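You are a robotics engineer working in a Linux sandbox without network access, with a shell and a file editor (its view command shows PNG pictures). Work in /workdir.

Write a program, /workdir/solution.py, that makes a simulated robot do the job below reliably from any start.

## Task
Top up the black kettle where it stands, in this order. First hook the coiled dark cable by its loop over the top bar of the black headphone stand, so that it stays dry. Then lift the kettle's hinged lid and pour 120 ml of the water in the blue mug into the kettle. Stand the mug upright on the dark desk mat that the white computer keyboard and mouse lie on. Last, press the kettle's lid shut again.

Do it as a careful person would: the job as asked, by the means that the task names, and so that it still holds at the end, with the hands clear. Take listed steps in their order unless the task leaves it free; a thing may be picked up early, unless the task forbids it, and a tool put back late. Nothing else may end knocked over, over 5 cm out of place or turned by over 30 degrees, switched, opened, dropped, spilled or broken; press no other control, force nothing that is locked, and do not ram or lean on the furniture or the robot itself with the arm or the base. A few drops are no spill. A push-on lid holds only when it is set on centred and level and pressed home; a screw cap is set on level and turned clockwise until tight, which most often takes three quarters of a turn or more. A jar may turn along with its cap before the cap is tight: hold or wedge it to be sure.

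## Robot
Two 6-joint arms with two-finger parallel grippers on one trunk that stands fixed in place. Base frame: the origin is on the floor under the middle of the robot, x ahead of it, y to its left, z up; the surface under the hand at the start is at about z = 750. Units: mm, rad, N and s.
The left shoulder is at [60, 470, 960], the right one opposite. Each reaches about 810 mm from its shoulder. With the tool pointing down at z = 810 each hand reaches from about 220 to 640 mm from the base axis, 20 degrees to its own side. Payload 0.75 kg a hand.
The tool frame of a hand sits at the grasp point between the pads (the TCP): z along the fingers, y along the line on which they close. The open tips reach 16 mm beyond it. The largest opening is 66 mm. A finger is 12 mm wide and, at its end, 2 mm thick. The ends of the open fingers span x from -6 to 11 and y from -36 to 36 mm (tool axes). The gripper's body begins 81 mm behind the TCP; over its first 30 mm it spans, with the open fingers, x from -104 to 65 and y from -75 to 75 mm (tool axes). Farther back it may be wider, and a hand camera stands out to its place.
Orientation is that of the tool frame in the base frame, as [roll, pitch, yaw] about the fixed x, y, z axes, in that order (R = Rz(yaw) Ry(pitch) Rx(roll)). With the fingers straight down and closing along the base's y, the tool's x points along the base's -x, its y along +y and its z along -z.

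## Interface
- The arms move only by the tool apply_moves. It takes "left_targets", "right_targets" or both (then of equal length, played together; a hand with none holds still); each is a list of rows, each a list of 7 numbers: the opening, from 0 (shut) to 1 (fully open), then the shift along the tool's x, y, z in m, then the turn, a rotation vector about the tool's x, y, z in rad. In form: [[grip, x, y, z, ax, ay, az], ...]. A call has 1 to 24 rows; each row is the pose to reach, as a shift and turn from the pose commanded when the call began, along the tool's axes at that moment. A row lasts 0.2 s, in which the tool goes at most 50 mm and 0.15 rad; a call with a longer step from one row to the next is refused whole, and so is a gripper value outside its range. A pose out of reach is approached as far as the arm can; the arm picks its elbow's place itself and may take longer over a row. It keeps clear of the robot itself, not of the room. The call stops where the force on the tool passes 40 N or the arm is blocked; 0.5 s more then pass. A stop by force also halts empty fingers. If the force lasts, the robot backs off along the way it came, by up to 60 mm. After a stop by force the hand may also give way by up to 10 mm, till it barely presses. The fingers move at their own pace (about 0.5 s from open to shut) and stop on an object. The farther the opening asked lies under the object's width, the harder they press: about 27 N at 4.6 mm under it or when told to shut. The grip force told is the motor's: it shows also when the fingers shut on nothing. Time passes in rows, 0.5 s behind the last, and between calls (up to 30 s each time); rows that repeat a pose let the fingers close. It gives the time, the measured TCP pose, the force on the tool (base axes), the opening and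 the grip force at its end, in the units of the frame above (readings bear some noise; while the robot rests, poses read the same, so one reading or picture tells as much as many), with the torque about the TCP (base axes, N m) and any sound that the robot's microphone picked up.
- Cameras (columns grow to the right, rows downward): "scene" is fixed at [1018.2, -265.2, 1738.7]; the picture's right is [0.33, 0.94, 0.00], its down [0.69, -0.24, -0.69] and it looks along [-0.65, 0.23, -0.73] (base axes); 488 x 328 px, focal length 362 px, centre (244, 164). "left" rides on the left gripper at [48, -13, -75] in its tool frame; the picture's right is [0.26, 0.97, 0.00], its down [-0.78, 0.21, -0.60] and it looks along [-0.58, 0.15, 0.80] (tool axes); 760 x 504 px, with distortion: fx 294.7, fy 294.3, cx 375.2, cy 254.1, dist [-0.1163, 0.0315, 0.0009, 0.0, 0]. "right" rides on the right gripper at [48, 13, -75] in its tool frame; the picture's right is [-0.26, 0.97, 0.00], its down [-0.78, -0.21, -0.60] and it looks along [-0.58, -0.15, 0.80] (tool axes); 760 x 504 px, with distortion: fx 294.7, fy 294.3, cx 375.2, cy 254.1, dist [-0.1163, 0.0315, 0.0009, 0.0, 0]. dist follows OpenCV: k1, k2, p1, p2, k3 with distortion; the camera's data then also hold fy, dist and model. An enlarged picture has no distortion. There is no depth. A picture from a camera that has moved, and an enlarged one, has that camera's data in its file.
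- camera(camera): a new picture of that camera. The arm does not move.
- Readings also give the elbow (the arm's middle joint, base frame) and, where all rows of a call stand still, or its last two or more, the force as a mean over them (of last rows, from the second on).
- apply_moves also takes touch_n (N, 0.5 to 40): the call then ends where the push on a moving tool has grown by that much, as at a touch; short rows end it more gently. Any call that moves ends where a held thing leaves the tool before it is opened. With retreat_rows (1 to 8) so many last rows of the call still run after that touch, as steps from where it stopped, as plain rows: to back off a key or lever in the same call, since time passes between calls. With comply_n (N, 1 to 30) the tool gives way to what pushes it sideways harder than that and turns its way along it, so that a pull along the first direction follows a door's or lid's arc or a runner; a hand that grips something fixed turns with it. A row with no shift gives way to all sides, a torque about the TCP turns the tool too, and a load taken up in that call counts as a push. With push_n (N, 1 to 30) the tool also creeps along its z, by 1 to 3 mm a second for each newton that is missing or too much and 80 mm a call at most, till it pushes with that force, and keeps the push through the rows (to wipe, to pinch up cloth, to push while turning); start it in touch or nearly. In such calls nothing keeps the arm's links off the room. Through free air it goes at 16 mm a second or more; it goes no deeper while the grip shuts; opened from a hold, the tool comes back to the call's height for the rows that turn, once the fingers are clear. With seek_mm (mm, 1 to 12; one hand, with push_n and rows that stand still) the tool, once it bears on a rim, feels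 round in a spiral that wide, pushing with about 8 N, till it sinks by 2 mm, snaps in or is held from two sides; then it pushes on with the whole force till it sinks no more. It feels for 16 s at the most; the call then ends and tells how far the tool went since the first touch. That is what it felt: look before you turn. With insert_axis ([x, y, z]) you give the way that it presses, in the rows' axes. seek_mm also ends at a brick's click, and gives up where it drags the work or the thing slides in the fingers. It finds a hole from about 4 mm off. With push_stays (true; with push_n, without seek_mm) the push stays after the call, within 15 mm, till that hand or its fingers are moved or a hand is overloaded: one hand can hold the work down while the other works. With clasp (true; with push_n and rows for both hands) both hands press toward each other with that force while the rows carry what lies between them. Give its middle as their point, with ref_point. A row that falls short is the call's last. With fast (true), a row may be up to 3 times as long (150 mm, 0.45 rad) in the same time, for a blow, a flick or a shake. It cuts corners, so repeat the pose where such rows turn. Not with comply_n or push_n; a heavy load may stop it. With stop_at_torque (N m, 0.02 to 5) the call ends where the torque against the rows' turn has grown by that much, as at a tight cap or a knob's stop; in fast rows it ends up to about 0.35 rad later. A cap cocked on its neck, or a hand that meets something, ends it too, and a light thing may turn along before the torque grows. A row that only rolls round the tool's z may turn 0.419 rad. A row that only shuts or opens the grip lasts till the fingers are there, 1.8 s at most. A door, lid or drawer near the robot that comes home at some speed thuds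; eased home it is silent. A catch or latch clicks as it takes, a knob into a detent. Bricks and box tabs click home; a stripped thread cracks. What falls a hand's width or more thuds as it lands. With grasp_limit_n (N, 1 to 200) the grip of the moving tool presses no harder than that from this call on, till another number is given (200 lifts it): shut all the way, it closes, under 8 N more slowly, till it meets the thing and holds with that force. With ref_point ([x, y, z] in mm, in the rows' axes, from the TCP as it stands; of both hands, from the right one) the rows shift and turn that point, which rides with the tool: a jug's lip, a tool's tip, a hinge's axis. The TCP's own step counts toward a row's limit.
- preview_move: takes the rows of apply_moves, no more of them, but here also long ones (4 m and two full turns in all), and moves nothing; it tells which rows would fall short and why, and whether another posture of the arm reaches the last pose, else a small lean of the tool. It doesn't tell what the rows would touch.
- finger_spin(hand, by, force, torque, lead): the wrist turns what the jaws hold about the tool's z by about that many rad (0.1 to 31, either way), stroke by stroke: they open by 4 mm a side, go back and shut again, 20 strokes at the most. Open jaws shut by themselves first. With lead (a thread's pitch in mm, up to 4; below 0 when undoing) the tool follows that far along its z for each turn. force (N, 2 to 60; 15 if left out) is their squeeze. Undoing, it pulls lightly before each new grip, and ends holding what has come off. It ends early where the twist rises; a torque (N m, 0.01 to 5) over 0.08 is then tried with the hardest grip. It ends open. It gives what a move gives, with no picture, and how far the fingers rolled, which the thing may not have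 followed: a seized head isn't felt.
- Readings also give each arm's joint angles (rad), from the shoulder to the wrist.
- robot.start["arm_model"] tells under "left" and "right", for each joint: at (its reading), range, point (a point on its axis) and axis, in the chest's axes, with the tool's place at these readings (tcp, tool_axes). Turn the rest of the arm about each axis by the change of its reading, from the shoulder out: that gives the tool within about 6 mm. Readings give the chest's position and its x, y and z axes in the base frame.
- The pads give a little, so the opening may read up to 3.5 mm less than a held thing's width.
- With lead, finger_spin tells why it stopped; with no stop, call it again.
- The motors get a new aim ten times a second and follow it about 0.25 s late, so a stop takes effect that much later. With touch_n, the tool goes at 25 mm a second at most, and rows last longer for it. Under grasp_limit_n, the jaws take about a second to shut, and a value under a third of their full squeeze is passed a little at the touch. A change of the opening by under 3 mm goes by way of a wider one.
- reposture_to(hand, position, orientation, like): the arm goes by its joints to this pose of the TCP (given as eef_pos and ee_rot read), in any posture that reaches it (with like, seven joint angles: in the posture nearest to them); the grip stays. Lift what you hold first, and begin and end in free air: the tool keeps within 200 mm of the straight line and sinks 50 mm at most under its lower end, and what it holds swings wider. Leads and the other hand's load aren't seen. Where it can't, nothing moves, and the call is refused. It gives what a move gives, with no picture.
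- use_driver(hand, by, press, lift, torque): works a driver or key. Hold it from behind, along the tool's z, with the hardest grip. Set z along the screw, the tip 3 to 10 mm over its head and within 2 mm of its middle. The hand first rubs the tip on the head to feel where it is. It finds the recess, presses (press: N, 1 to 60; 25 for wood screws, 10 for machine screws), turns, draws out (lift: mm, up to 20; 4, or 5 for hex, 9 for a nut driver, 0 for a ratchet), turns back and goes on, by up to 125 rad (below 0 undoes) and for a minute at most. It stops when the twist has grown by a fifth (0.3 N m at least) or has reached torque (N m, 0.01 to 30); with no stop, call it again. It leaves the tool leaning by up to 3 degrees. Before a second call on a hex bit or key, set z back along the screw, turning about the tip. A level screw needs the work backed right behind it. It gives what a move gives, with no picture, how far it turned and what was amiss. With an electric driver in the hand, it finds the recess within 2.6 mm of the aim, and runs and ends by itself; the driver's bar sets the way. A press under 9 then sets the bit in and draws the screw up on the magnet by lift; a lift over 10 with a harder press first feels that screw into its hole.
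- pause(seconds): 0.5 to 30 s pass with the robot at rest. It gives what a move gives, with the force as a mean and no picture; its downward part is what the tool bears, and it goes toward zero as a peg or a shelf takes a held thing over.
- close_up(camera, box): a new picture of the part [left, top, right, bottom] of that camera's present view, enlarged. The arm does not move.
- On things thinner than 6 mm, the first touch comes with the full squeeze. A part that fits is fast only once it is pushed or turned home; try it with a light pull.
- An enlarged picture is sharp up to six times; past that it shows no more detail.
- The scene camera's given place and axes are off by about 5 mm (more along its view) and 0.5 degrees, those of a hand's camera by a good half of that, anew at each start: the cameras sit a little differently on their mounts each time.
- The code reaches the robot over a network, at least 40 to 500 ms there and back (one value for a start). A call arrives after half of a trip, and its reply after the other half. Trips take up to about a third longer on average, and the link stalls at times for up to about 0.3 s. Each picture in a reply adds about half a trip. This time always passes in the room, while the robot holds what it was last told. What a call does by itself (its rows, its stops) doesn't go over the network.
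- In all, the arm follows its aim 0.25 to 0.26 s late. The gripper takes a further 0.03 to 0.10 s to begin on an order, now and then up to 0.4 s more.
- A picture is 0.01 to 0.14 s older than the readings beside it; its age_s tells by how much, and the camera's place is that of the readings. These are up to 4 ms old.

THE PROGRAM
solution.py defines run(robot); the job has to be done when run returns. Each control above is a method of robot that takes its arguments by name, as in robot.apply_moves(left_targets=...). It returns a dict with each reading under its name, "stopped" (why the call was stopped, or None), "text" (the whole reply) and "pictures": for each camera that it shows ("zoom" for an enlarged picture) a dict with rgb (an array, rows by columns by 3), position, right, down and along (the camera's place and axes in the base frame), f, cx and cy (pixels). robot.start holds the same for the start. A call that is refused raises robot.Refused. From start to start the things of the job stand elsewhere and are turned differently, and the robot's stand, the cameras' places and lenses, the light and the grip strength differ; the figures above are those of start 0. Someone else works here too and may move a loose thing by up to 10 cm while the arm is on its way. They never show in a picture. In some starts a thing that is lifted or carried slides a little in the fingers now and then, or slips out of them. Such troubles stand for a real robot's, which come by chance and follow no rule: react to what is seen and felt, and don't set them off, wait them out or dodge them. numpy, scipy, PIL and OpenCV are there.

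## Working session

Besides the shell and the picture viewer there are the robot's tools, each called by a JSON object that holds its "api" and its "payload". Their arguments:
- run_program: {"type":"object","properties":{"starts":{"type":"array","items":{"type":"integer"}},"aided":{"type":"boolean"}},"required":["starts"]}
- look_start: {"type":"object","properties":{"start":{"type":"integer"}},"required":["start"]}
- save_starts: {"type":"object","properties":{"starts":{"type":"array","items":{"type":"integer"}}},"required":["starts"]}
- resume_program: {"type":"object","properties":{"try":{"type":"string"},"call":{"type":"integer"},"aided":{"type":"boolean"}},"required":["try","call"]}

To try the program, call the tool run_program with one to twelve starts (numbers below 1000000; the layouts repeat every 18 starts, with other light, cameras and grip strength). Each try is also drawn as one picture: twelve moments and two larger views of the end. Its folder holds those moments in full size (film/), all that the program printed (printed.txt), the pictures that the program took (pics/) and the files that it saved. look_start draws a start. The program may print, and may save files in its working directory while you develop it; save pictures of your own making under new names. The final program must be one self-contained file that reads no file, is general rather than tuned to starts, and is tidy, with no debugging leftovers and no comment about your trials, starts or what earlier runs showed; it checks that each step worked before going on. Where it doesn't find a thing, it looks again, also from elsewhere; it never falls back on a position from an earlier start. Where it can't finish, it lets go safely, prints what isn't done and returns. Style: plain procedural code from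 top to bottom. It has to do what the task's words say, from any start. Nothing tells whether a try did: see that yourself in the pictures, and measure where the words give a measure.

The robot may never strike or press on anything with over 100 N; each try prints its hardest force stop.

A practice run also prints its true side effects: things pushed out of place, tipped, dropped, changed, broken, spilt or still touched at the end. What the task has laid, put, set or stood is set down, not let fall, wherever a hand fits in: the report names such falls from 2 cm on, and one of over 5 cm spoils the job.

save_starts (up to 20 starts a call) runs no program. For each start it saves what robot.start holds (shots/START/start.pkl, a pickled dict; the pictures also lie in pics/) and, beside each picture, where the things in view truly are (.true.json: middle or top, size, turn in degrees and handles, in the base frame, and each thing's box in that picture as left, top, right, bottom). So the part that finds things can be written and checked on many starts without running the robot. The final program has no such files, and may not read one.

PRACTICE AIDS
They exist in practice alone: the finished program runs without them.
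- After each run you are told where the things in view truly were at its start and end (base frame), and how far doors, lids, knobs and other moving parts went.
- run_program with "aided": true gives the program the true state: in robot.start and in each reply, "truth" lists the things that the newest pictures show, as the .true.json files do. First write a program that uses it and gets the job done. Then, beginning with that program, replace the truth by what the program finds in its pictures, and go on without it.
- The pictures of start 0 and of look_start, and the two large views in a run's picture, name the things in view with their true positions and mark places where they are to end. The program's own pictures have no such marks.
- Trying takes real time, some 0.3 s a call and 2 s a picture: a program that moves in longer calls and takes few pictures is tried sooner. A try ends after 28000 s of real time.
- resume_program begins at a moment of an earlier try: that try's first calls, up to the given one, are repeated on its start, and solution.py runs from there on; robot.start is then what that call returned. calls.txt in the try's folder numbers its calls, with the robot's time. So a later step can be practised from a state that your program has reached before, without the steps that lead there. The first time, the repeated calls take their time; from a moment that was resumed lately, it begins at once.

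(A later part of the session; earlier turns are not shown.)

{"api": "run_program", "payload": {"starts": [19,20,21,22,25,33,34,35], "aided": true}}

```text
start 19: the program ran to its end; ended at 455 s after 171 calls; force stops 0; side effects: none; picture: runs/025_start19/film.png
truly, at the start (base frame, mm): coiled cable middle [267.0, -280.0, 757.0], turned -126.0 degrees; headphone stand top [432.0, -458.0, 1020.0], turned -176.0 degrees; kettle lid middle [421.0, -93.0, 949.0], turned to -0.0 degrees (shut 0.0, open 82.0); mug middle [399.0, 215.0, 797.0], turned 38.0 degrees; kettle middle [420.0, -121.0, 848.0], turned -90.0 degrees; desk mat middle [666.0, 255.0, 751.0], turned -91.0 degrees; kettle switch middle [323.0, -145.0, 772.0], turned to -0.0 degrees (shut 0.0, open 14.0)
truly, at the end (base frame, mm): coiled cable middle [436.0, -465.0, 977.0], turned -5.0 degrees; headphone stand top [432.0, -458.0, 1020.0], turned -176.0 degrees; kettle lid middle [421.0, -94.0, 949.0], turned to -0.0 degrees (shut 0.0, open 82.0); mug middle [588.0, 488.0, 800.0], turned -175.0 degrees; kettle middle [420.0, -122.0, 848.0], turned -90.0 degrees; desk mat middle [666.0, 255.0, 751.0], turned -91.0 degrees; kettle switch middle [324.0, -146.0, 772.0], turned to 0.0 degrees (shut 0.0, open 14.0)
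truly, parts that move: kettle lid turns from 0 (shut) to 82 (open) degrees: -0 at the start, -0 to 82 on the way, -0 at the end; kettle switch turns from 0 (shut) to 14 (open) degrees: -0 at the start, -0 to -0 on the way, 0 at the end; space key slides from 0 (shut) to 2 (open) mm: -0 at the start, -0 to -0 on the way, -0 at the end; right alt key slides from 0 (shut) to 2 (open) mm: -0 at the start, -0 to -0 on the way, -0 at the end; number pad comma key slides from 0 (shut) to 2 (open) mm: -0 at the start, -0 to -0 on the way, -0 at the end; mouse wheel turns from 0 (shut) to 360 (open) degrees: 0 at the start, 0 to 0 on the way, 0 at the end; mouse button slides from 0 (shut) to 1 (open) mm: -0 at the start, -0 to -0 on the way, -0 at the end; number pad point key slides from 0 (shut) to 2 (open) mm: -0 at the start, -0 to -0 on the way, -0 at the end
poured 130 ml

start 20: the program ran to its end; ended at 472 s after 200 calls; force stops 0; side effects: none; picture: runs/025_start20/film.png
truly, at the start (base frame, mm): coiled cable middle [328.0, -363.0, 757.0], turned 87.0 degrees; headphone stand top [476.0, -439.0, 1020.0], turned -171.0 degrees; kettle lid middle [367.0, -39.0, 949.0], turned to -0.0 degrees (shut 0.0, open 82.0); mug middle [364.0, 172.0, 797.0], turned 88.0 degrees; kettle middle [379.0, -64.0, 848.0], turned -64.0 degrees; desk mat middle [716.0, 255.0, 751.0], turned -91.0 degrees; kettle switch middle [303.0, -129.0, 772.0], turned to -0.0 degrees (shut 0.0, open 14.0)
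truly, at the end (base frame, mm): coiled cable middle [480.0, -434.0, 980.0], turned -27.0 degrees; headphone stand top [476.0, -439.0, 1020.0], turned -171.0 degrees; kettle lid middle [367.0, -40.0, 949.0], turned to -0.0 degrees (shut 0.0, open 82.0); mug middle [647.0, 517.0, 800.0], turned 100.0 degrees; kettle middle [379.0, -65.0, 848.0], turned -65.0 degrees; desk mat middle [716.0, 255.0, 751.0], turned -91.0 degrees; kettle switch middle [302.0, -129.0, 772.0], turned to 0.0 degrees (shut 0.0, open 14.0)
truly, parts that move: kettle lid turns from 0 (shut) to 82 (open) degrees: -0 at the start, -0 to 82 on the way, -0 at the end; kettle switch turns from 0 (shut) to 14 (open) degrees: -0 at the start, -0 to -0 on the way, 0 at the end; arrow down key slides from 0 (shut) to 2 (open) mm: -0 at the start, -0 to -0 on the way, -0 at the end; arrow left key slides from 0 (shut) to 2 (open) mm: -0 at the start, -0 to -0 on the way, -0 at the end; arrow right key slides from 0 (shut) to 2 (open) mm: -0 at the start, -0 to -0 on the way, -0 at the end; right ctrl key slides from 0 (shut) to 2 (open) mm: -0 at the start, -0 to -0 on the way, -0 at the end; number pad zero key slides from 0 (shut) to 2 (open) mm: -0 at the start, -0 to -0 on the way, -0 at the end; menu key slides from 0 (shut) to 2 (open) mm: -0 at the start, -0 to -0 on the way, -0 at the end
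poured 130 ml

start 21: the program ran to its end; ended at 365 s after 149 calls; force stops 0; side effects: none; picture: runs/025_start21/film.png
truly, at the start (base frame, mm): coiled cable middle [382.0, -229.0, 757.0], turned 4.0 degrees; headphone stand top [468.0, -373.0, 1020.0], turned -177.0 degrees; kettle lid middle [384.0, -22.0, 949.0], turned to -0.0 degrees (shut 0.0, open 82.0); mug middle [439.0, 202.0, 797.0], turned 62.0 degrees; kettle middle [412.0, -23.0, 848.0], turned -2.0 degrees; desk mat middle [716.0, 305.0, 751.0], turned -91.0 degrees; kettle switch middle [433.0, -120.0, 772.0], turned to -0.0 degrees (shut 0.0, open 14.0); headphone stand middle [468.0, -382.0, 890.0], turned -177.0 degrees
truly, at the end (base frame, mm): coiled cable middle [471.0, -366.0, 977.0], turned 10.0 degrees; headphone stand top [468.0, -373.0, 1020.0], turned -177.0 degrees; kettle lid middle [383.0, -22.0, 949.0], turned to -0.0 degrees (shut 0.0, open 82.0); mug middle [633.0, 482.0, 800.0], turned 161.0 degrees; kettle middle [411.0, -23.0, 848.0], turned -1.0 degrees; desk mat middle [716.0, 305.0, 751.0], turned -91.0 degrees
truly, parts that move: kettle lid turns from 0 (shut) to 82 (open) degrees: -0 at the start, -0 to 75.5 on the way, -0 at the end; kettle switch turns from 0 (shut) to 14 (open) degrees: -0 at the start, -0 to -0 on the way, 0 at the end; number pad comma key slides from 0 (shut) to 2 (open) mm: -0 at the start, -0 to -0 on the way, -0 at the end; number pad point key slides from 0 (shut) to 2 (open) mm: -0 at the start, -0 to -0 on the way, -0 at the end; number pad ok key slides from 0 (shut) to 2 (open) mm: -0 at the start, -0 to -0 on the way, -0 at the end; mouse button slides from 0 (shut) to 1 (open) mm: -0 at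 the start, -0 to -0 on the way, -0 at the end; arrow right key slides from 0 (shut) to 2 (open) mm: -0 at the start, -0 to -0 on the way, -0 at the end; number pad zero key slides from 0 (shut) to 2 (open) mm: -0 at the start, -0 to -0 on the way, -0 at the end
poured 128 ml

start 22: the program ran to its end; ended at 451 s after 163 calls; force stops 0; side effects: none; picture: runs/025_start22/film.png
truly, at the start (base frame, mm): coiled cable middle [263.0, -118.0, 757.0], turned -168.0 degrees; headphone stand top [314.0, -391.0, 1020.0], turned -152.0 degrees; kettle lid middle [421.0, -44.0, 949.0], turned to -0.0 degrees (shut 0.0, open 82.0); mug middle [332.0, 288.0, 797.0], turned -88.0 degrees; kettle middle [420.0, -72.0, 848.0], turned -90.0 degrees; desk mat middle [666.0, 305.0, 751.0], turned -91.0 degrees; kettle switch middle [323.0, -96.0, 772.0], turned to -0.0 degrees (shut 0.0, open 14.0)
truly, at the end (base frame, mm): coiled cable middle [317.0, -384.0, 975.0], turned 41.0 degrees; headphone stand top [316.0, -388.0, 1020.0], turned -155.0 degrees; kettle lid middle [421.0, -45.0, 949.0], turned to -0.0 degrees (shut 0.0, open 82.0); mug middle [604.0, 459.0, 800.0], turned 80.0 degrees; kettle middle [420.0, -73.0, 848.0], turned -91.0 degrees; desk mat middle [666.0, 305.0, 751.0], turned -91.0 degrees; headphone stand middle [319.0, -396.0, 890.0], turned -155.0 degrees
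truly, parts that move: kettle lid turns from 0 (shut) to 82 (open) degrees: -0 at the start, -0 to 81.8 on the way, -0 at the end; kettle switch turns from 0 (shut) to 14 (open) degrees: -0 at the start, -0 to -0 on the way, 0 at the end; right alt key slides from 0 (shut) to 2 (open) mm: -0 at the start, -0 to -0 on the way, -0 at the end; menu key slides from 0 (shut) to 2 (open) mm: -0 at the start, -0 to -0 on the way, -0 at the end; space key slides from 0 (shut) to 2 (open) mm: -0 at the start, -0 to -0 on the way, -0 at the end; number pad comma key slides from 0 (shut) to 2 (open) mm: -0 at the start, -0 to -0 on the way, -0 at the end; mouse wheel turns from 0 (shut) to 360 (open) degrees: 0 at the start, 0 to 0 on the way, 0 at the end; number pad point key slides from 0 (shut) to 2 (open) mm: -0 at the start, -0 to -0 on the way, -0 at the end
poured 120 ml

start 25: the program ran to its end; ended at 899 s after 321 calls; force stops 1, the hardest at 40 N; side effects: spilled 7 ml or g; something was spilt; picture: runs/025_start25/film.png
truly, at the start (base frame, mm): coiled cable middle [337.0, -213.0, 757.0], turned -49.0 degrees; headphone stand top [473.0, -252.0, 1021.0], turned -90.0 degrees; kettle lid middle [440.0, 0.0, 949.0], turned to -0.0 degrees (shut 0.0, open 82.0); mug middle [332.0, 223.0, 797.0], turned 0.0 degrees; kettle middle [412.0, 4.0, 848.0], turned 174.0 degrees; desk mat middle [716.0, 355.0, 751.0], turned -91.0 degrees; kettle switch middle [399.0, 102.0, 772.0], turned to -0.0 degrees (shut 0.0, open 14.0); headphone stand middle [485.0, -251.0, 891.0], turned -90.0 degrees
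truly, at the end (base frame, mm): coiled cable middle [476.0, -249.0, 977.0], turned 59.0 degrees; headphone stand top [473.0, -252.0, 1021.0], turned -90.0 degrees; kettle lid middle [390.0, 6.0, 1006.0], turned to 81.8 degrees (shut 0.0, open 82.0); mug middle [598.0, 437.0, 800.0], turned -141.0 degrees; kettle middle [412.0, 4.0, 848.0], turned 174.0 degrees; desk mat middle [716.0, 355.0, 751.0], turned -91.0 degrees; right alt key middle [759.0, 371.0, 759.0], slid to -0.0 (shut 0.0, open 2.0); menu key middle [759.0, 344.0, 759.0], slid to -0.0 (shut 0.0, open 2.0); right ctrl key middle [759.0, 316.0, 759.0], slid to -0.0 (shut 0.0, open 2.0); space key middle [760.0, 444.0, 759.0], slid to -0.0 (shut 0.0, open 2.0); slash key middle [778.0, 362.0, 760.0], slid to -0.0 (shut 0.0, open 2.0); point key middle [778.0, 381.0, 760.0], slid to -0.0 (shut 0.0, open 2.0); arrow left key middle [759.0, 289.0, 759.0], slid to -0.0 (shut 0.0, open 2.0); comma key middle [778.0, 399.0, 760.0], slid to -0.0 (shut 0.0, open 2.0); right shift key middle [778.0, 327.0, 760.0], slid to -0.0 (shut 0.0, open 2.0); m key middle [778.0, 418.0, 760.0], slid to -0.0 (shut 0.0, open 2.0)
truly, parts that move: kettle lid turns from 0 (shut) to 82 (open) degrees: -0 at the start, -0 to 82 on the way, 81.8 at the end; kettle switch turns from 0 (shut) to 14 (open) degrees: -0 at the start, -0 to -0 on the way, 0 at the end; number pad comma key slides from 0 (shut) to 2 (open) mm: -0 at the start, -0 to -0 on the way, -0 at the end; number pad point key slides from 0 (shut) to 2 (open) mm: -0 at the start, -0 to -0 on the way, -0 at the end; number pad ok key slides from 0 (shut) to 2 (open) mm: -0 at the start, -0 to -0 on the way, -0 at the end; mouse button slides from 0 (shut) to 1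 (open) mm: -0 at the start, -0 to -0 on the way, -0 at the end; number pad three key slides from 0 (shut) to 2 (open) mm: -0 at the start, -0 to -0 on the way, -0 at the end; number pad zero key slides from 0 (shut) to 2 (open) mm: -0 at the start, -0 to -0 on the way, -0 at the end
    raise RuntimeError("the mug has left the fingers")
RuntimeError: the mug has left the fingers

start 33: the program ran to its end; ended at 520 s after 183 calls; force stops 0; side effects: none; picture: runs/025_start33/film.png
truly, at the start (base frame, mm): coiled cable middle [265.0, -53.0, 757.0], turned -128.0 degrees; headphone stand top [370.0, -277.0, 1020.0], turned 37.0 degrees; kettle lid middle [421.0, 7.0, 949.0], turned to -0.0 degrees (shut 0.0, open 82.0); mug middle [356.0, 237.0, 797.0], turned -107.0 degrees; kettle middle [420.0, -21.0, 848.0], turned -90.0 degrees; desk mat middle [666.0, 355.0, 751.0], turned -91.0 degrees; headphone stand middle [365.0, -270.0, 890.0], turned 37.0 degrees; kettle switch middle [323.0, -45.0, 772.0], turned to -0.0 degrees (shut 0.0, open 14.0)
truly, at the end (base frame, mm): coiled cable middle [374.0, -288.0, 977.0], turned -142.0 degrees; headphone stand top [370.0, -277.0, 1020.0], turned 37.0 degrees; kettle lid middle [431.0, -5.0, 950.0], turned to -0.0 degrees (shut 0.0, open 82.0); mug middle [603.0, 638.0, 800.0], turned 80.0 degrees; kettle middle [427.0, -32.0, 849.0], turned -101.0 degrees; desk mat middle [666.0, 355.0, 751.0], turned -91.0 degrees; headphone stand middle [365.0, -270.0, 890.0], turned 37.0 degrees
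truly, parts that move: kettle lid turns from 0 (shut) to 82 (open) degrees: -0 at the start, -0 to 82 on the way, -0 at the end; kettle switch turns from 0 (shut) to 14 (open) degrees: -0 at the start, -0 to -0 on the way, 0 at the end; menu key slides from 0 (shut) to 2 (open) mm: -0 at the start, -0 to -0 on the way, -0 at the end; right ctrl key slides from 0 (shut) to 2 (open) mm: -0 at the start, -0 to -0 on the way, -0 at the end; right alt key slides from 0 (shut) to 2 (open) mm: -0 at the start, -0 to -0 on the way, -0 at the end; arrow left key slides from 0 (shut) to 2 (open) mm: -0 at the start, -0 to -0 on the way, -0 at the end; arrow down key slides from 0 (shut) to 2 (open) mm: -0 at the start, -0 to -0 on the way, -0 at the end; space key slides from 0 (shut) to 2 (open) mm: -0 at the start, -0 to -0 on the way, -0 at the end
poured 120 ml

start 34: the program ran to its end; ended at 561 s after 261 calls; force stops 0; side effects: none; picture: runs/025_start34/film.png
truly, at the start (base frame, mm): coiled cable middle [241.0, -180.0, 757.0], turned -76.0 degrees; headphone stand top [423.0, -252.0, 1021.0], turned -90.0 degrees; kettle lid middle [362.0, 71.0, 949.0], turned to -0.0 degrees (shut 0.0, open 82.0); mug middle [385.0, 340.0, 797.0], turned -28.0 degrees; kettle middle [334.0, 65.0, 848.0], turned -167.0 degrees; desk mat middle [666.0, 355.0, 751.0], turned -91.0 degrees; kettle switch middle [289.0, 153.0, 772.0], turned to -0.0 degrees (shut 0.0, open 14.0); headphone stand middle [435.0, -251.0, 891.0], turned -90.0 degrees
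truly, at the end (base frame, mm): coiled cable middle [423.0, -248.0, 978.0], turned 90.0 degrees; headphone stand top [423.0, -252.0, 1021.0], turned -90.0 degrees; kettle lid middle [361.0, 71.0, 949.0], turned to -0.0 degrees (shut 0.0, open 82.0); mug middle [602.0, 577.0, 800.0], turned -87.0 degrees; kettle middle [334.0, 65.0, 848.0], turned -167.0 degrees; desk mat middle [666.0, 355.0, 751.0], turned -91.0 degrees
truly, parts that move: kettle lid turns from 0 (shut) to 82 (open) degrees: -0 at the start, -0 to 82 on the way, -0 at the end; kettle switch turns from 0 (shut) to 14 (open) degrees: -0 at the start, -0 to -0 on the way, 0 at the end; menu key slides from 0 (shut) to 2 (open) mm: -0 at the start, -0 to -0 on the way, -0 at the end; right ctrl key slides from 0 (shut) to 2 (open) mm: -0 at the start, -0 to -0 on the way, -0 at the end; right alt key slides from 0 (shut) to 2 (open) mm: -0 at the start, -0 to -0 on the way, -0 at the end; arrow left key slides from 0 (shut) to 2 (open) mm: -0 at the start, -0 to -0 on the way, -0 at the end; space key slides from 0 (shut) to 2 (open) mm: -0 at the start, -0 to -0 on the way, -0 at the end; number pad comma key slides from 0 (shut) to 2 (open) mm: -0 at the start, -0 to -0 on the way, -0 at the end
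poured 115 ml

start 35: the program ran to its end; ended at 378 s after 146 calls; force stops 0; side effects: kettle tipped; mug blue tipped; spilled 664 ml or g; kettle was pushed out of place; something was spilt; picture: runs/025_start35/film.png
truly, at the start (base frame, mm): coiled cable middle [302.0, -253.0, 757.0], turned 167.0 degrees; headphone stand top [428.0, -384.0, 1020.0], turned 170.0 degrees; kettle lid middle [353.0, -51.0, 949.0], turned to -0.0 degrees (shut 0.0, open 82.0); mug middle [375.0, 329.0, 797.0], turned 71.0 degrees; kettle middle [345.0, -24.0, 848.0], turned 106.0 degrees; desk mat middle [666.0, 305.0, 751.0], turned -91.0 degrees; kettle switch middle [432.0, 26.0, 772.0], turned to -0.0 degrees (shut 0.0, open 14.0); headphone stand middle [427.0, -393.0, 890.0], turned 170.0 degrees
truly, at the end (base frame, mm): coiled cable middle [433.0, -373.0, 976.0], turned 21.0 degrees; headphone stand top [428.0, -384.0, 1020.0], turned 170.0 degrees; kettle lid middle [543.0, 619.0, 817.0], turned to 47.3 degrees (shut 0.0, open 82.0); mug middle [611.0, 656.0, 809.0], turned 1.0 degrees; kettle middle [569.0, 479.0, 837.0], turned -169.0 degrees; desk mat middle [666.0, 305.0, 751.0], turned -91.0 degrees; ctrl key middle [711.0, 517.0, 759.0], slid to -0.0 (shut 0.0, open 2.0); fn key middle [711.0, 491.0, 759.0], slid to -0.0 (shut 0.0, open 2.0); alt key middle [711.0, 466.0, 759.0], slid to -0.0 (shut 0.0, open 2.0); shift key middle [730.0, 510.0, 760.0], slid to -0.0 (shut 0.0, open 2.0); z key middle [729.0, 479.0, 760.0], slid to -0.0 (shut 0.0, open 2.0); x key middle [729.0, 461.0, 760.0], slid to -0.0 (shut 0.0, open 2.0); c key middle [729.0, 442.0, 760.0], slid to -0.0 (shut 0.0, open 2.0); space key middle [710.0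, 394.0, 759.0], slid to -0.0 (shut 0.0, open 2.0); caps key middle [748.0, 514.0, 761.0], slid to -0.0 (shut 0.0, open 2.0); a key middle [748.0, 489.0, 761.0], slid to -0.0 (shut 0.0, open 2.0)
truly, parts that move: kettle lid turns from 0 (shut) to 82 (open) degrees: -0 at the start, -0 to 82 on the way, 47.3 at the end; kettle switch turns from 0 (shut) to 14 (open) degrees: -0 at the start, -0 to 0.1 on the way, 0.1 at the end; right alt key slides from 0 (shut) to 2 (open) mm: -0 at the start, -0 to -0 on the way, -0 at the end; menu key slides from 0 (shut) to 2 (open) mm: -0 at the start, -0 to -0 on the way, -0 at the end; space key slides from 0 (shut) to 2 (open) mm: -0 at the start, -0 to -0 on the way, -0 at the end; right ctrl key slides from 0 (shut) to 2 (open) mm: -0 at the start, -0 to -0 on the way, -0 at the end; alt key slides from 0 (shut) to 2 (open) mm: -0 at the start, -0 to -0 on the way, -0 at the end; right shift key slides from 0 (shut) to 2 (open) mm: -0 at the start, -0 to -0 on the way, -0 at the end
    raise RuntimeError(f"the {name} can't be found")
RuntimeError: the mug can't be found
```

```bash
cd /workdir/dev; ls; wc -l p[0-9]_*.py; cat go.sh pr.sh build.sh; ls /workdir
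```

```text
__pycache__
a.out
b.out
build.sh
common.py
e1.py
e2.py
e3.py
e4.py
e5.py
e6.py
e_now.py
ed.py
go.sh
inhand.py
kin.py
lay.py
mont.py
old_p8.txt
p1_arm.py
p2_calib.py
p3_things.py
p4_plan.py
p5_look.py
p6_cable.py
p7_lid.py
p8_mug.py
p9_run.py
pr.sh
rec.py
reg_003_start4.pkl
reg_003_start7.pkl
sh.py
sol.py
sv.py
t1.py
t10.py
t11.py
t12.py
t13.py
t14.py
t15.py
t16.py
t17.py
t18.py
t19.py
t2.py
t20.py
t21.py
t22.py
t23.py
t24.py
t25.py
t26.py
t27.py
t28.py
t29.py
t3.py
t30.py
t31.py
t32.py
t33.py
t34.py
t35.py
t36.py
t37.py
t38.py
t39.py
t4.py
t40.py
t41.py
t42.py
t43.py
t44.py
t45.py
t46.py
t47.py
t48.py
t49.py
t5.py
t50.py
t51.py
t52.py
t53.py
t6.py
t60.py
t61.py
t62.py
t63.py
t64.py
t65.py
t66.py
t67.py
t68.py
t69.py
t7.py
t70.py
t8.py
t9.py
tl.py
u.py
vis.py
x1.py
x2.py
  249 p1_arm.py
  277 p2_calib.py
  428 p3_things.py
  172 p4_plan.py
  134 p5_look.py
  158 p6_cable.py
  112 p7_lid.py
  333 p8_mug.py
   32 p9_run.py
 1895 total
#!/bin/bash
# go.sh "steps" [resume pickle] [extra file]
cd /workdir/dev
( cat e6.py; echo "STEPS = '$1'.split()"; if [ -n "$2" ]; then echo "RESUME = '$(ls /workdir/runs/$2)'"; else echo "RESUME = None"; fi; [ -n "$3" ] && cat $3 ) > e_now.py
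./build.sh e_now.py
#!/bin/bash
d=/workdir/runs/$1; [ -d $d ] || d=$(ls -d /workdir/runs/$1* | head -1); f=$d/trace.txt; [ -f $f ] || f=$d/printed.txt
sed -E "s/np\.float64\(([^)]*)\)/\1/g; s/array\(//g; s/\]\)/]/g; s/np\.True_/T/g; s/np\.False_/F/g; s/ +/ /g; s/\.0([],}])/\1/g; s/'//g; s/ \(0\.[0-9]s\)//; s/\(the readings are from.*measured one//; s/the force on the tool passed its limit/force/; s/([0-9]{2,}\.[0-9])[0-9]*/\1/g; s/centre: //; s/yaw: //; s/tilt: /t/; s/None, off, //; s/, / /g; s/\[ /[/g" $f | cut -c1-200
#!/bin/bash
# build.sh [experiment.py] : solution.py = parts (+ recorder + experiment)
cd /workdir/dev
cat p[0-9]_*.py > sol.py
if [ -n "$1" ]; then cat sol.py rec.py "$1" > ../solution.py; else cp sol.py ../solution.py; fi
python3 -m py_compile ../solution.py && wc -l ../solution.py
__pycache__
dev
pics
runs
shots
solution.py
start0
```

```bash
cd /workdir/dev; cat p1_arm.py p2_calib.py
```

```text
"""Hook the cable on the stand, open the kettle, pour 120 ml, stand the mug on the mat, shut the lid.

The arms are first calibrated against the scene camera on the pattern of the desk. The things are
found by fitting their outlines to the pictures, and every move is planned clear of them.
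Units: mm, rad, ml. Poses are 4 x 4 matrices; most functions take whole arrays of them.
"""
from itertools import product
from types import SimpleNamespace

import cv2
import numpy as np
from scipy import ndimage
from scipy.spatial.transform import Rotation

HANDS = ("left", "right")
X, Y, Z = np.eye(3)
DEG = np.pi / 180
DESK = 750.0


# ---------------------------------------------------------------- geometry

def unit(v):
    return v / np.maximum(np.linalg.norm(v, axis=-1, keepdims=True), 1e-9)


def heading(angle):
    return np.stack([np.cos(angle), np.sin(angle), np.zeros_like(angle)], -1)


def wrap(angle):
    return (angle + np.pi) % (2 * np.pi) - np.pi


def turn(axis, angle):
    """Pose that turns about an axis through the origin."""
    k = np.cross(np.eye(3), np.asarray(axis)[..., None, :])
    angle = np.asarray(angle, float)[..., None, None]
    rotation = np.eye(3) + np.sin(angle) * k + (1 - np.cos(angle)) * (k @ k)
    out = np.zeros(rotation.shape[:-2] + (4, 4))
    out[..., :3, :3], out[..., 3, 3] = rotation, 1
    return out


def shift(x, y=None, z=None):
    """Pose that shifts by a vector, or by three parts."""
    v = np.asarray(x, float) if y is None else np.stack(np.broadcast_arrays(x, y, z), -1)
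    out = np.tile(np.eye(4), v.shape[:-1] + (1, 1))
    out[..., :3, 3] = v
    return out


def twist(x):
    """Pose from a rotation vector and a shift."""
    return shift(x[3:]) @ turn(unit(x[:3]), np.linalg.norm(x[:3]))


def inverse(pose):
    out = np.array(pose)
    out[..., :3, :3] = np.swapaxes(pose[..., :3, :3], -1, -2)
    out[..., :3, 3:] = -out[..., :3, :3] @ pose[..., :3, 3:]
    return out


def placed(pose, points):
    return points @ np.swapaxes(pose[..., :3, :3], -1, -2) + pose[..., None, :3, 3]


def gap(a, b):
    """Distance and angle between poses."""
    cosine = ((a[..., :3, :3] * b[..., :3, :3]).sum((-1, -2)) - 1) / 2
    return np.linalg.norm(a[..., :3, 3] - b[..., :3, 3], axis=-1), np.arccos(np.clip(cosine, -1, 1))


def between(a, b, count):
    """Poses along the straight way from a to b."""
    s = np.linspace(0, 1, count)
    spin = Rotation.from_matrix(a[:3, :3].T @ b[:3, :3]).as_rotvec()
    return shift(np.outer(s, b[:3, 3] - a[:3, 3])) @ a @ turn(unit(spin), s * np.linalg.norm(spin))


def least_squares(errors, start, spread, outlier, rounds=5):
    """Robust Gauss-Newton fit that keeps the unknowns within about `spread` of zero."""
    x, spread = np.array(start, float), np.asarray(spread, float)
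    for _ in range(rounds):
        e = errors(x)
        slope = np.column_stack([errors(x + 1e-3 * step) - e for step in np.diag(spread)]) * 1e3
        weighted = slope.T / (1 + (e / outlier) ** 2)
        x -= spread * np.linalg.solve(weighted @ slope + np.eye(len(x)), weighted @ e + x / spread)
    return x


# ---------------------------------------------------------------- arms

JOINTS = [0, 1, 3, 4, 5, 6]
PLAY = np.array([0.22, 0.95, 0.45, 0.18, 0.2, 0.32]) * DEG   # half the lag that friction leaves in a joint
DROOP = np.array([0, 0.2, 0.09, 0.7, 0.5, 0]) * DEG          # sag for each N m of the arm's own weight
FULL_OPEN = 66.0


def make_arm(start, hand):
    model = start["arm_model"][hand]
    points, ranges = np.array(model["point"]), np.array(model["range"])[JOINTS]
    upper = points[3] - points[1]
    outward = np.cross(model["axis"][1], Z)
    return SimpleNamespace(
        hand=hand, side=np.sign(model["axis"][0][2]), low=ranges[:, 0], high=ranges[:, 1],
        shoulder=np.round(start["chest position"]) + points[1], upper=np.linalg.norm(upper),
        crank=np.arctan2(upper @ outward, upper[2]) - model["at"][1],
        fore=np.linalg.norm(points[5] - points[3]), reach=np.linalg.norm(model["tcp"] - points[5]),
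        offsets=np.zeros(6), mount=np.eye(4), order=None, lean=np.zeros(6), bias=np.zeros(6),
        opening=FULL_OPEN, load=None)


def links(arm, q):
    """Frames at the shoulder, the elbow and the wrist, and the tool's pose."""
    q = np.moveaxis(q, -1, 0)
    shoulder = shift(arm.shoulder) @ turn(Z, arm.side * q[0]) @ turn(Y, q[1] + arm.crank)
    elbow = shoulder @ shift(0, 0, arm.upper) @ turn(Y, q[2] - arm.crank)
    wrist = elbow @ shift(0, 0, arm.fore) @ turn(Z, arm.side * q[3]) @ turn(Y, q[4])
    return shoulder, elbow, wrist, wrist @ shift(0, 0, arm.reach) @ turn(Z, arm.side * q[5])


def tool_at(arm, q):
    return links(arm, q)[3]


def joints_for(arm, pose):
    """Joint angles for tool poses, and how far each keeps from any limit (below 0: out of reach)."""
    wrist = pose[..., :3, 3] - arm.reach * pose[..., :3, 2] - arm.shoulder
    swing = np.arctan2(wrist[..., 1], wrist[..., 0])
    out = np.hypot(wrist[..., 0], wrist[..., 1])
    cosine = ((wrist ** 2).sum(-1) - arm.upper ** 2 - arm.fore ** 2) / (2 * arm.upper * arm.fore)
    bend = np.arccos(np.clip(cosine, -1, 1))
    rise = np.arctan2(out, wrist[..., 2]) - np.arctan2(arm.fore * np.sin(bend), arm.upper + arm.fore * np.cos(bend))
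    r = inverse(turn(Z, swing) @ turn(Y, rise + bend)) @ pose
    q = np.stack([arm.side * swing, rise - arm.crank, bend + arm.crank,
                  arm.side * np.arctan2(r[..., 1, 2], r[..., 0, 2]), np.arccos(np.clip(r[..., 2, 2], -1, 1)),
                  arm.side * np.arctan2(r[..., 2, 1], -r[..., 2, 0])], -1)
    return q, joint_room(arm, q)


def joint_room(arm, q):
    """Least angle left to a joint's end, to a stretched elbow or to a straight wrist."""
    ends = np.minimum(q - arm.low, arm.high - q).min(-1) - 4 * DEG
    return np.minimum.reduce([ends, (q[..., 2] - arm.crank - 40 * DEG) / 1.2, q[..., 4] - 14 * DEG,
                              100 * DEG - np.abs(q[..., 0])])


def droop(arm, q):
    shoulder, elbow, wrist, _ = links(arm, q)
    s, e, w = (frame[..., :3, 3] / 1000 for frame in (shoulder, elbow, wrist))
    hand = w + 0.07 * wrist[..., :3, 2]
    at_wrist = np.cross(hand - w, -8.8 * Z)
    at_elbow = np.cross(hand - e, -8.8 * Z) + np.cross((w - e) / 2, -6.9 * Z)
    at_shoulder = at_elbow + np.cross(e - s, -19.6 * Z)
    pairs = [(at_shoulder, Z), (at_shoulder, shoulder[..., :3, 1]), (at_elbow, shoulder[..., :3, 1]),
             (at_wrist, arm.side * elbow[..., :3, 2]), (at_wrist, wrist[..., :3, 1]), (at_wrist, wrist[..., :3, 2])]
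    return DROOP * np.stack([(torque * axis).sum(-1) for torque, axis in pairs], -1)


def note(w, reply):
    """Keeps the newest readings."""
    for arm in w.arms.values():
        if arm.hand + "_eef_pos" not in reply:
            continue
        arm.read = shift(reply[arm.hand + "_eef_pos"])
        arm.read[:3, :3] = Rotation.from_euler("xyz", reply[arm.hand + "_ee_rot"]).as_matrix()
        arm.motors = np.array(reply[arm.hand + "_joint angles"])[JOINTS]
        arm.width = reply[arm.hand + "_width"]
    return reply


def joints_now(arm):
    return arm.motors + arm.offsets


def true_tool(arm, motors, read, offsets):
    return tool_at(arm, motors + offsets) @ inverse(tool_at(arm, motors)) @ read


def tool_now(arm):
    return true_tool(arm, arm.motors, arm.read, arm.offsets)


def anchor(w, arm):
    """Orders the arm to where it is, so that the pose that rows count from is known."""
    arm.order = arm.motors - droop(arm, arm.motors) - arm.bias
    arm.lean = np.zeros(6)
    pose = tool_at(arm, arm.order)
    note(w, w.robot.reposture_to(hand=arm.hand, position=pose[:3, 3].tolist(),
                                 orientation=Rotation.from_matrix(pose[:3, :3]).as_euler("xyz").tolist(),
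                                 like=np.insert(arm.order, 2, 0).tolist()))


def send(w, arm, orders, **options):
    """Plays motor angles as rows; tells why they were stopped, if they were."""
    way, stride = [arm.order], 2 if options.get("fast") else 1
    for q in orders:
        poses = tool_at(arm, np.linspace(way[-1], q, 9))
        far, turned = gap(poses[:-1], poses[1:])
        way.extend(np.linspace(way[-1], q, int(8 / stride * max(far.max() / 46, turned.max() / 0.14)) + 2)[1:])
    for first in range(1, len(way), 24):
        steps = inverse(tool_at(arm, arm.order)) @ tool_at(arm, np.array(way[first:first + 24]))
        rows = np.column_stack([np.full(len(steps), arm.opening / FULL_OPEN), steps[:, :3, 3] / 1000,
                                Rotation.from_matrix(steps[:, :3, :3]).as_rotvec()])
        reply = note(w, w.robot.apply_moves(**{arm.hand + "_targets": rows.tolist()}, **options))
        arm.order = way[first + len(steps) - 1]
        if reply["stopped"]:
            anchor(w, arm)
            return reply["stopped"]
    return None


def play(w, arm, path, **options):
    """Goes to one joint goal a row, leading each joint by its friction and sag."""
    goals, orders = np.vstack([joints_now(arm), path]) - arm.offsets, []
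    for before, goal in zip(goals, goals[1:]):
        arm.lean = np.clip(arm.lean + (goal - before) / (0.15 * DEG), -1, 1)
        orders.append(goal - droop(arm, goal) - arm.bias + PLAY * arm.lean)
    return send(w, arm, orders, **options)


def follow(w, arm, path, pace=30.0, learn=True, **options):
    """Follows a dense joint path at up to `pace` mm a row; in free air it learns from where it comes to rest."""
    path = np.vstack([joints_now(arm), path])
    poses = tool_at(arm, path)
    far, turned = gap(poses[:-1], poses[1:])
    length = np.r_[0, np.cumsum(np.maximum.reduce([far, 250 * turned, 200 * np.abs(np.diff(path, axis=0)).max(1)]))]
    calls = int(length[-1] / (pace * 13)) + 1
    count = max(3, int(1.6 * length[-1] / calls / pace) + 1)
    progress = (1 - np.cos(np.pi * np.arange(1, count + 1) / count)) / 2
    for call in range(calls):
        goals = np.column_stack([np.interp((call + progress) * length[-1] / calls, length, column) for column in path.T])
        stopped = play(w, arm, goals, **options)
        if stopped:
            return stopped
        if learn:
            arm.bias += 0.7 * (joints_now(arm) - goals[-1]) * (np.abs(arm.lean) > 0.9)
    return None


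def grip(w, arm, opening, **options):
    """Moves the fingers alone and gives the width that they reach."""
    arm.opening = opening
    send(w, arm, [arm.order] * 3, **options)
    return arm.width


# ---------------------------------------------------------------- pictures

def take(w, camera, box=None):
    """A new view: the picture with its lens and the camera's true pose."""
    reply = w.robot.camera(camera=camera) if box is None else w.robot.close_up(camera=camera, box=box)
    picture = note(w, reply)["pictures"][camera if box is None else "zoom"]
    given = shift(picture["position"])
    given[:3, :3] = Rotation.from_matrix(np.column_stack([picture[k] for k in ("right", "down", "along")])).as_matrix()
    view = SimpleNamespace(camera=camera, rgb=picture["rgb"], given=given, f=picture["f"], cache={},
                           fy=picture.get("fy", picture["f"]), cx=picture["cx"] - 0.5, cy=picture["cy"] - 0.5,
                           dist=np.array(picture.get("dist", np.zeros(5))),
                           screen=np.vstack([in_the_way(arm, camera) for arm in w.arms.values()]))
    if camera != "scene":
        arm = w.arms[camera]
        view.motors, view.width = arm.motors, arm.width
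        view.on_tool = w.on_tool[camera]
    locate_view(w, view)
    return view


def locate_view(w, view):
    if view.camera == "scene":
        view.pose = view.given @ w.scene_error
    else:
        arm = w.arms[view.camera]
        view.tool = true_tool(arm, view.motors, view.given @ inverse(view.on_tool), arm.offsets)
        view.pose = view.tool @ view.on_tool @ arm.mount


def project(view, points, pose=None):
    """Pixels of base points, and whether they lie in the picture."""
    pose = view.pose if pose is None else pose
    local = (points - pose[:3, 3]) @ pose[:3, :3]
    depth = np.maximum(local[..., 2], 1.0)
    x, y = local[..., 0] / depth, local[..., 1] / depth
    if view.dist.any():
        k1, k2, p1, p2, k3 = view.dist
        r2 = x * x + y * y
        scale = 1 + r2 * (k1 + r2 * (k2 + r2 * k3))
        x, y = (x * scale + 2 * p1 * x * y + p2 * (r2 + 2 * x * x), y * scale + p1 * (r2 + 2 * y * y) + 2 * p2 * x * y)
    u, v = view.cx + view.f * x, view.cy + view.fy * y
    height, width = view.rgb.shape[:2]
    return np.stack([u, v], -1), (depth > 1) & (u >= 0) & (v >= 0) & (u <= width - 1) & (v <= height - 1)


def rays_of(view, pixels):
    """Directions of pixels in the camera's axes."""
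    lens = np.array([[view.f, 0, view.cx], [0, view.fy, view.cy], [0, 0, 1]])
    flat = cv2.undistortPointsIter(np.reshape(pixels, (-1, 1, 2)).astype(float), lens, view.dist, None, None,
                                   (cv2.TERM_CRITERIA_COUNT, 20, 0))[:, 0]
    return np.column_stack([flat, np.ones(len(flat))])


def on_level(pose, rays, height):
    """Where a camera's rays meet a level plane."""
    way = rays @ pose[:3, :3].T
    return pose[:3, 3] + way * ((height - pose[2, 3]) / way[:, 2])[:, None]


def sample(image, pixels):
    flat = np.clip(pixels, -9, 9999).astype(np.float32).reshape(-1, 2)
    padded = np.pad(flat, ((0, -len(flat) % 512), (0, 0))).reshape(-1, 512, 2)
    values = cv2.remap(image, padded, None, cv2.INTER_LINEAR, borderMode=cv2.BORDER_REPLICATE)
    return values.reshape((-1,) + image.shape[2:])[:len(flat)].reshape(pixels.shape[:-1] + image.shape[2:])


def blur(image, sigma):
    return cv2.GaussianBlur(np.asarray(image, np.float32), (0, 0), sigma)


def zoom_on(w, camera, centre, radius):
    """An enlarged view of a ball around a base point; None if the camera doesn't see it."""
    whole = SimpleNamespace(**vars(w.whole[camera]))
    if camera != "scene":
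        arm = w.arms[camera]
        whole.pose = tool_now(arm) @ w.on_tool[camera] @ arm.mount
    else:
        locate_view(w, whole)
    pixels, seen = project(whole, centre + radius * np.vstack([np.zeros(3), np.eye(3), -np.eye(3)]))
    if not seen[0]:
        return None
    size = np.array(whole.rgb.shape[1::-1], float)
    half = size / 2 * np.clip(np.abs(pixels - pixels[0]).max() * 2 / size[1], 1 / 6, 1)
    middle = np.clip(pixels[0], half, size - half)
    return take(w, camera, np.r_[middle - half, middle + half].tolist())


# ---------------------------------------------------------------- the desk as a map, and calibration

CELL = 2.0
PLAN = np.stack(np.meshgrid(np.arange(60, 1000, CELL), np.arange(-950, 950, CELL), [DESK], indexing="ij"), -1)[:, :, 0]
MAT_THICKNESS, MAT_DEPTH = 3.0, 320.0


def from_above(views, pose=None):
    """The views laid on the desk's plane, and where they cover it."""
    total, count = 0, 0
    for view in views:
        pixels, seen = project(view, PLAN, pose)
        total = total + sample(view.rgb, pixels) * seen[..., None].astype(np.float32)
        count = count + seen
    return total / np.maximum(count, 1)[..., None], count > 0


def cell_of(points):
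    return tuple(np.clip(np.round((points[..., k] - PLAN[0, 0, k]) / CELL).astype(int), 0, PLAN.shape[k] - 1) for k in (0, 1))


def band(image, known, fine, coarse):
    shade = np.log(image.mean(-1) + 3) * known
    return (blur(shade, fine) / (blur(known, fine) + 1e-6) - blur(shade, coarse) / (blur(known, coarse) + 1e-6)) * known


def leather(image, known):
    """The faint pattern of the desk's cover, blanked wherever something else shows."""
    other = (np.abs(band(image, known, 1, 3)) > 0.06) | (image.mean(-1) > 170) | ~known
    plain = ~ndimage.maximum_filter(other, 7)
    return np.clip(band(image, plain, 1, 6), -0.1, 0.1).astype(np.float32), plain


def match_patches(pattern, plain, chart, reach, least):
    """Desk points of a view's patches, where the map has them, and how alike they are."""
    half, found = 16, []
    edge = half + reach
    usable = (ndimage.uniform_filter(plain * 1.0, 2 * half) > 0.7) & (ndimage.uniform_filter(chart[1] * 1.0, 2 * half) > 0.3)
    for i, j in product(range(edge, pattern.shape[0] - edge, 12), range(edge, pattern.shape[1] - edge, 12)):
        patch = pattern[i - half:i + half + 1, j - half:j + half + 1]
        if not usable[i, j] or patch.std() < 0.006:
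            continue
        alike = cv2.matchTemplate(chart[0][i - edge:i + edge + 1, j - edge:j + edge + 1], patch, cv2.TM_CCORR_NORMED)
        _, best, _, (v, u) = cv2.minMaxLoc(alike)
        if best > least and min(u, v) > 0 and max(u, v) < 2 * reach:
            peak = [u + peak_offset(*alike[u - 1:u + 2, v]), v + peak_offset(*alike[u, v - 1:v + 2]), reach]
            found.append(np.r_[PLAN[i, j], PLAN[i, j] + CELL * (np.array(peak) - reach), best])
    found = np.reshape(found, (-1, 7))
    return found[:, :3], found[:, 3:6], found[:, 6]


def peak_offset(before, at, after):
    return 0.5 * (before - after) / np.minimum(before - 2 * at + after, -1e-9)


def agreeing(eye, seen, mapped, alike):
    """The largest set of matches that one small turn of the camera explains."""
    a, b = unit(seen - eye), unit(mapped - eye)
    best = np.zeros(len(a), bool)
    for pair in np.random.default_rng(0).integers(len(a), size=(200, 2)):
        if np.linalg.norm(a[pair[0]] - a[pair[1]]) > 0.05:
            spin = Rotation.align_vectors(b[pair], a[pair])[0]
            fits = np.linalg.norm(spin.apply(a) - b, axis=1) < 0.02
            if spin.magnitude() < 0.2 and alike[fits].sum() > alike[best].sum():
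                best = fits
    return best


def register(w, view, stages=((36, 0.5, 8), (8, 0.5, 3), (4, 0.6, 2))):
    """Matches a hand's view to the map: the camera's pose, its rays and their points on the map."""
    pose, x = view.pose, np.zeros(6)
    for reach, least, tolerance in stages:
        seen, mapped, alike = match_patches(*leather(*from_above([view], pose)), w.chart, reach, least)
        keep = agreeing(pose[:3, 3], seen, mapped, alike) if reach > 20 and len(seen) else alike > 0
        if keep.sum() < 10:
            return None
        rays, mapped = placed(inverse(pose), seen[keep]), mapped[keep]

        def errors(x):
            return (on_level(view.pose @ twist(x), rays, DESK) - mapped)[:, :2].ravel()
        for outlier in (20 * tolerance if reach > 20 else tolerance, tolerance / 2):
            x = least_squares(errors, x, [0.1] * 3 + [30] * 3, outlier, 4)
        pose = view.pose @ twist(x)
    good = np.linalg.norm(errors(x).reshape(-1, 2), axis=1) < tolerance
    return (pose, rays[good], mapped[good]) if good.sum() >= 40 and good.mean() > 0.5 else None


def surface_height(w, points):
    if w.mat is None:
        return np.full(len(points), DESK)
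    return DESK + MAT_THICKNESS * ((points - w.mat.edge) @ w.mat.inward > 0)


def calibrate(w):
    """Fits the joints' offsets and the three cameras' mounts to all matches; gives the misfit in mm."""
    spread = np.r_[[0.008] * 3, 4, 4, 7, np.tile(np.r_[np.array([0.5, 0.6, 0.6, 2.5, 2, 3]) * DEG, [0.005] * 3, 2.5, 2.5, 4], 2)]
    scene = w.whole["scene"].given
    sets = []
    for view, rays, mapped in w.matches:
        pick = np.linspace(0, len(rays) - 1, min(len(rays), 70)).astype(int)
        sets.append((view, rays[pick], placed(inverse(scene), mapped[pick]), surface_height(w, mapped[pick])))

    def adopt(x):
        w.scene_error = twist(x[:6])
        for arm, part in zip(w.arms.values(), x[6:].reshape(2, 12)):
            arm.offsets, arm.mount = part[:6].copy(), twist(part[6:])

    def errors(x):
        adopt(x)
        out = []
        for view, rays, scene_rays, height in sets:
            locate_view(w, view)
            out.append((on_level(view.pose, rays, height) - on_level(scene @ w.scene_error, scene_rays, height))[:, :2])
        return np.concatenate(out).ravel() / 4
    x = least_squares(errors, least_squares(errors, np.zeros(30), spread, 100, 2), spread, 0.7, 4)
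    misfit = 4 * np.median(np.abs(errors(x)))
    for view in w.views:
        locate_view(w, view)
    return misfit


def aimed(position, target, roll):
    """Tool poses at positions, pointing at targets; at roll 0 the camera is on the robot's side."""
    way = unit(np.asarray(target, float) - position)
    tilt = turn(unit(np.cross(-Z, way)), np.arccos(np.clip(-way[..., 2], -1, 1)))
    return shift(position) @ tilt @ turn(Z, roll) @ turn(Y, np.pi)


def joint_line(a, b):
    return np.linspace(a, b, int(np.abs(b - a).max() / (2 * DEG)) + 2)


def rest_joints(arm):
    """Folded over the robot's own base, out of the scene camera's way."""
    inward = arm.side * 55 * DEG
    spot = arm.shoulder + 200 * heading(inward) + 200 * Z
    return joints_for(arm, aimed(spot, spot - Z, inward))[0]


# Right hand's place (x, y, z), the desk point that it aims at (x, y) and its roll in degrees; the left is its mirror image.
SURVEY = [((300, -200, 1110), (340, -200), 20), ((420, -200, 1110), (400, 0), 110), ((330, -120, 1110), (520, 0), -20),
          ((440, -340, 1110), (360, -260), -90), ((400, -520, 1110), (400, -350), 80), ((290, -400, 1110), (480, -400), 0)]
SURVEY_MORE = [((420, -250, 1100), (420, -100), 60), ((350, -250, 1100), (300, -50), -40), ((450, -380, 1100), (480, -200), 120)]


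def survey(w):
    """Maps the desk with the scene camera, looks it over with both hands and calibrates them."""
    for arm in w.arms.values():
        anchor(w, arm)
        follow(w, arm, joint_line(joints_now(arm), rest_joints(arm)), 45)
    w.whole["scene"] = take(w, "scene")
    size = np.array(w.whole["scene"].rgb.shape[1::-1])
    pixels, seen = project(w.whole["scene"], PLAN[90:380:10, 125:-125:10])
    for corner in product(range(3), range(3)):
        low, high = np.array(corner) * size * 0.32, (np.array(corner) * 0.32 + 0.36) * size
        if (seen & (pixels > low).all(-1) & (pixels < high).all(-1)).sum() > 10:
            w.views.append(take(w, "scene", np.r_[low, high].tolist()))
    w.chart = leather(*from_above(w.views))
    for arm in w.arms.values():
        mirror, matched = np.array([1, arm.side, 1]), 0
        for number, (spot, target, roll) in enumerate(SURVEY + SURVEY_MORE):
            if number >= len(SURVEY) and matched >= 5:
                break
            goal = joints_for(arm, aimed(mirror * spot, mirror * (*target, DESK), arm.side * roll * DEG))[0]
            follow(w, arm, joint_line(joints_now(arm), goal), 45)
            view = w.whole[arm.hand] = take(w, arm.hand)
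            w.views.append(view)
            found = register(w, view)
            if found:
                w.matches.append((view, *found[1:]))
                matched += 1
        follow(w, arm, joint_line(joints_now(arm), rest_joints(arm)), 45)
        if matched < 3:
            raise RuntimeError(f"the {arm.hand} hand's pictures can't be matched to the desk")
    if calibrate(w) > 2.5:
        raise RuntimeError("the arms can't be calibrated")


def make_world(robot):
    w = SimpleNamespace(robot=robot, arms={hand: make_arm(robot.start, hand) for hand in HANDS}, scene_error=np.eye(4),
                        on_tool={}, whole={}, views=[], matches=[], chart=None, mat=None, things={}, lid=0.0)
    note(w, robot.start)
    for hand, arm in w.arms.items():
        picture = robot.start["pictures"][hand]
        given = shift(picture["position"])
        given[:3, :3] = Rotation.from_matrix(np.column_stack([picture[k] for k in ("right", "down", "along")])).as_matrix()
        w.on_tool[hand] = inverse(arm.read) @ given
    return w
```

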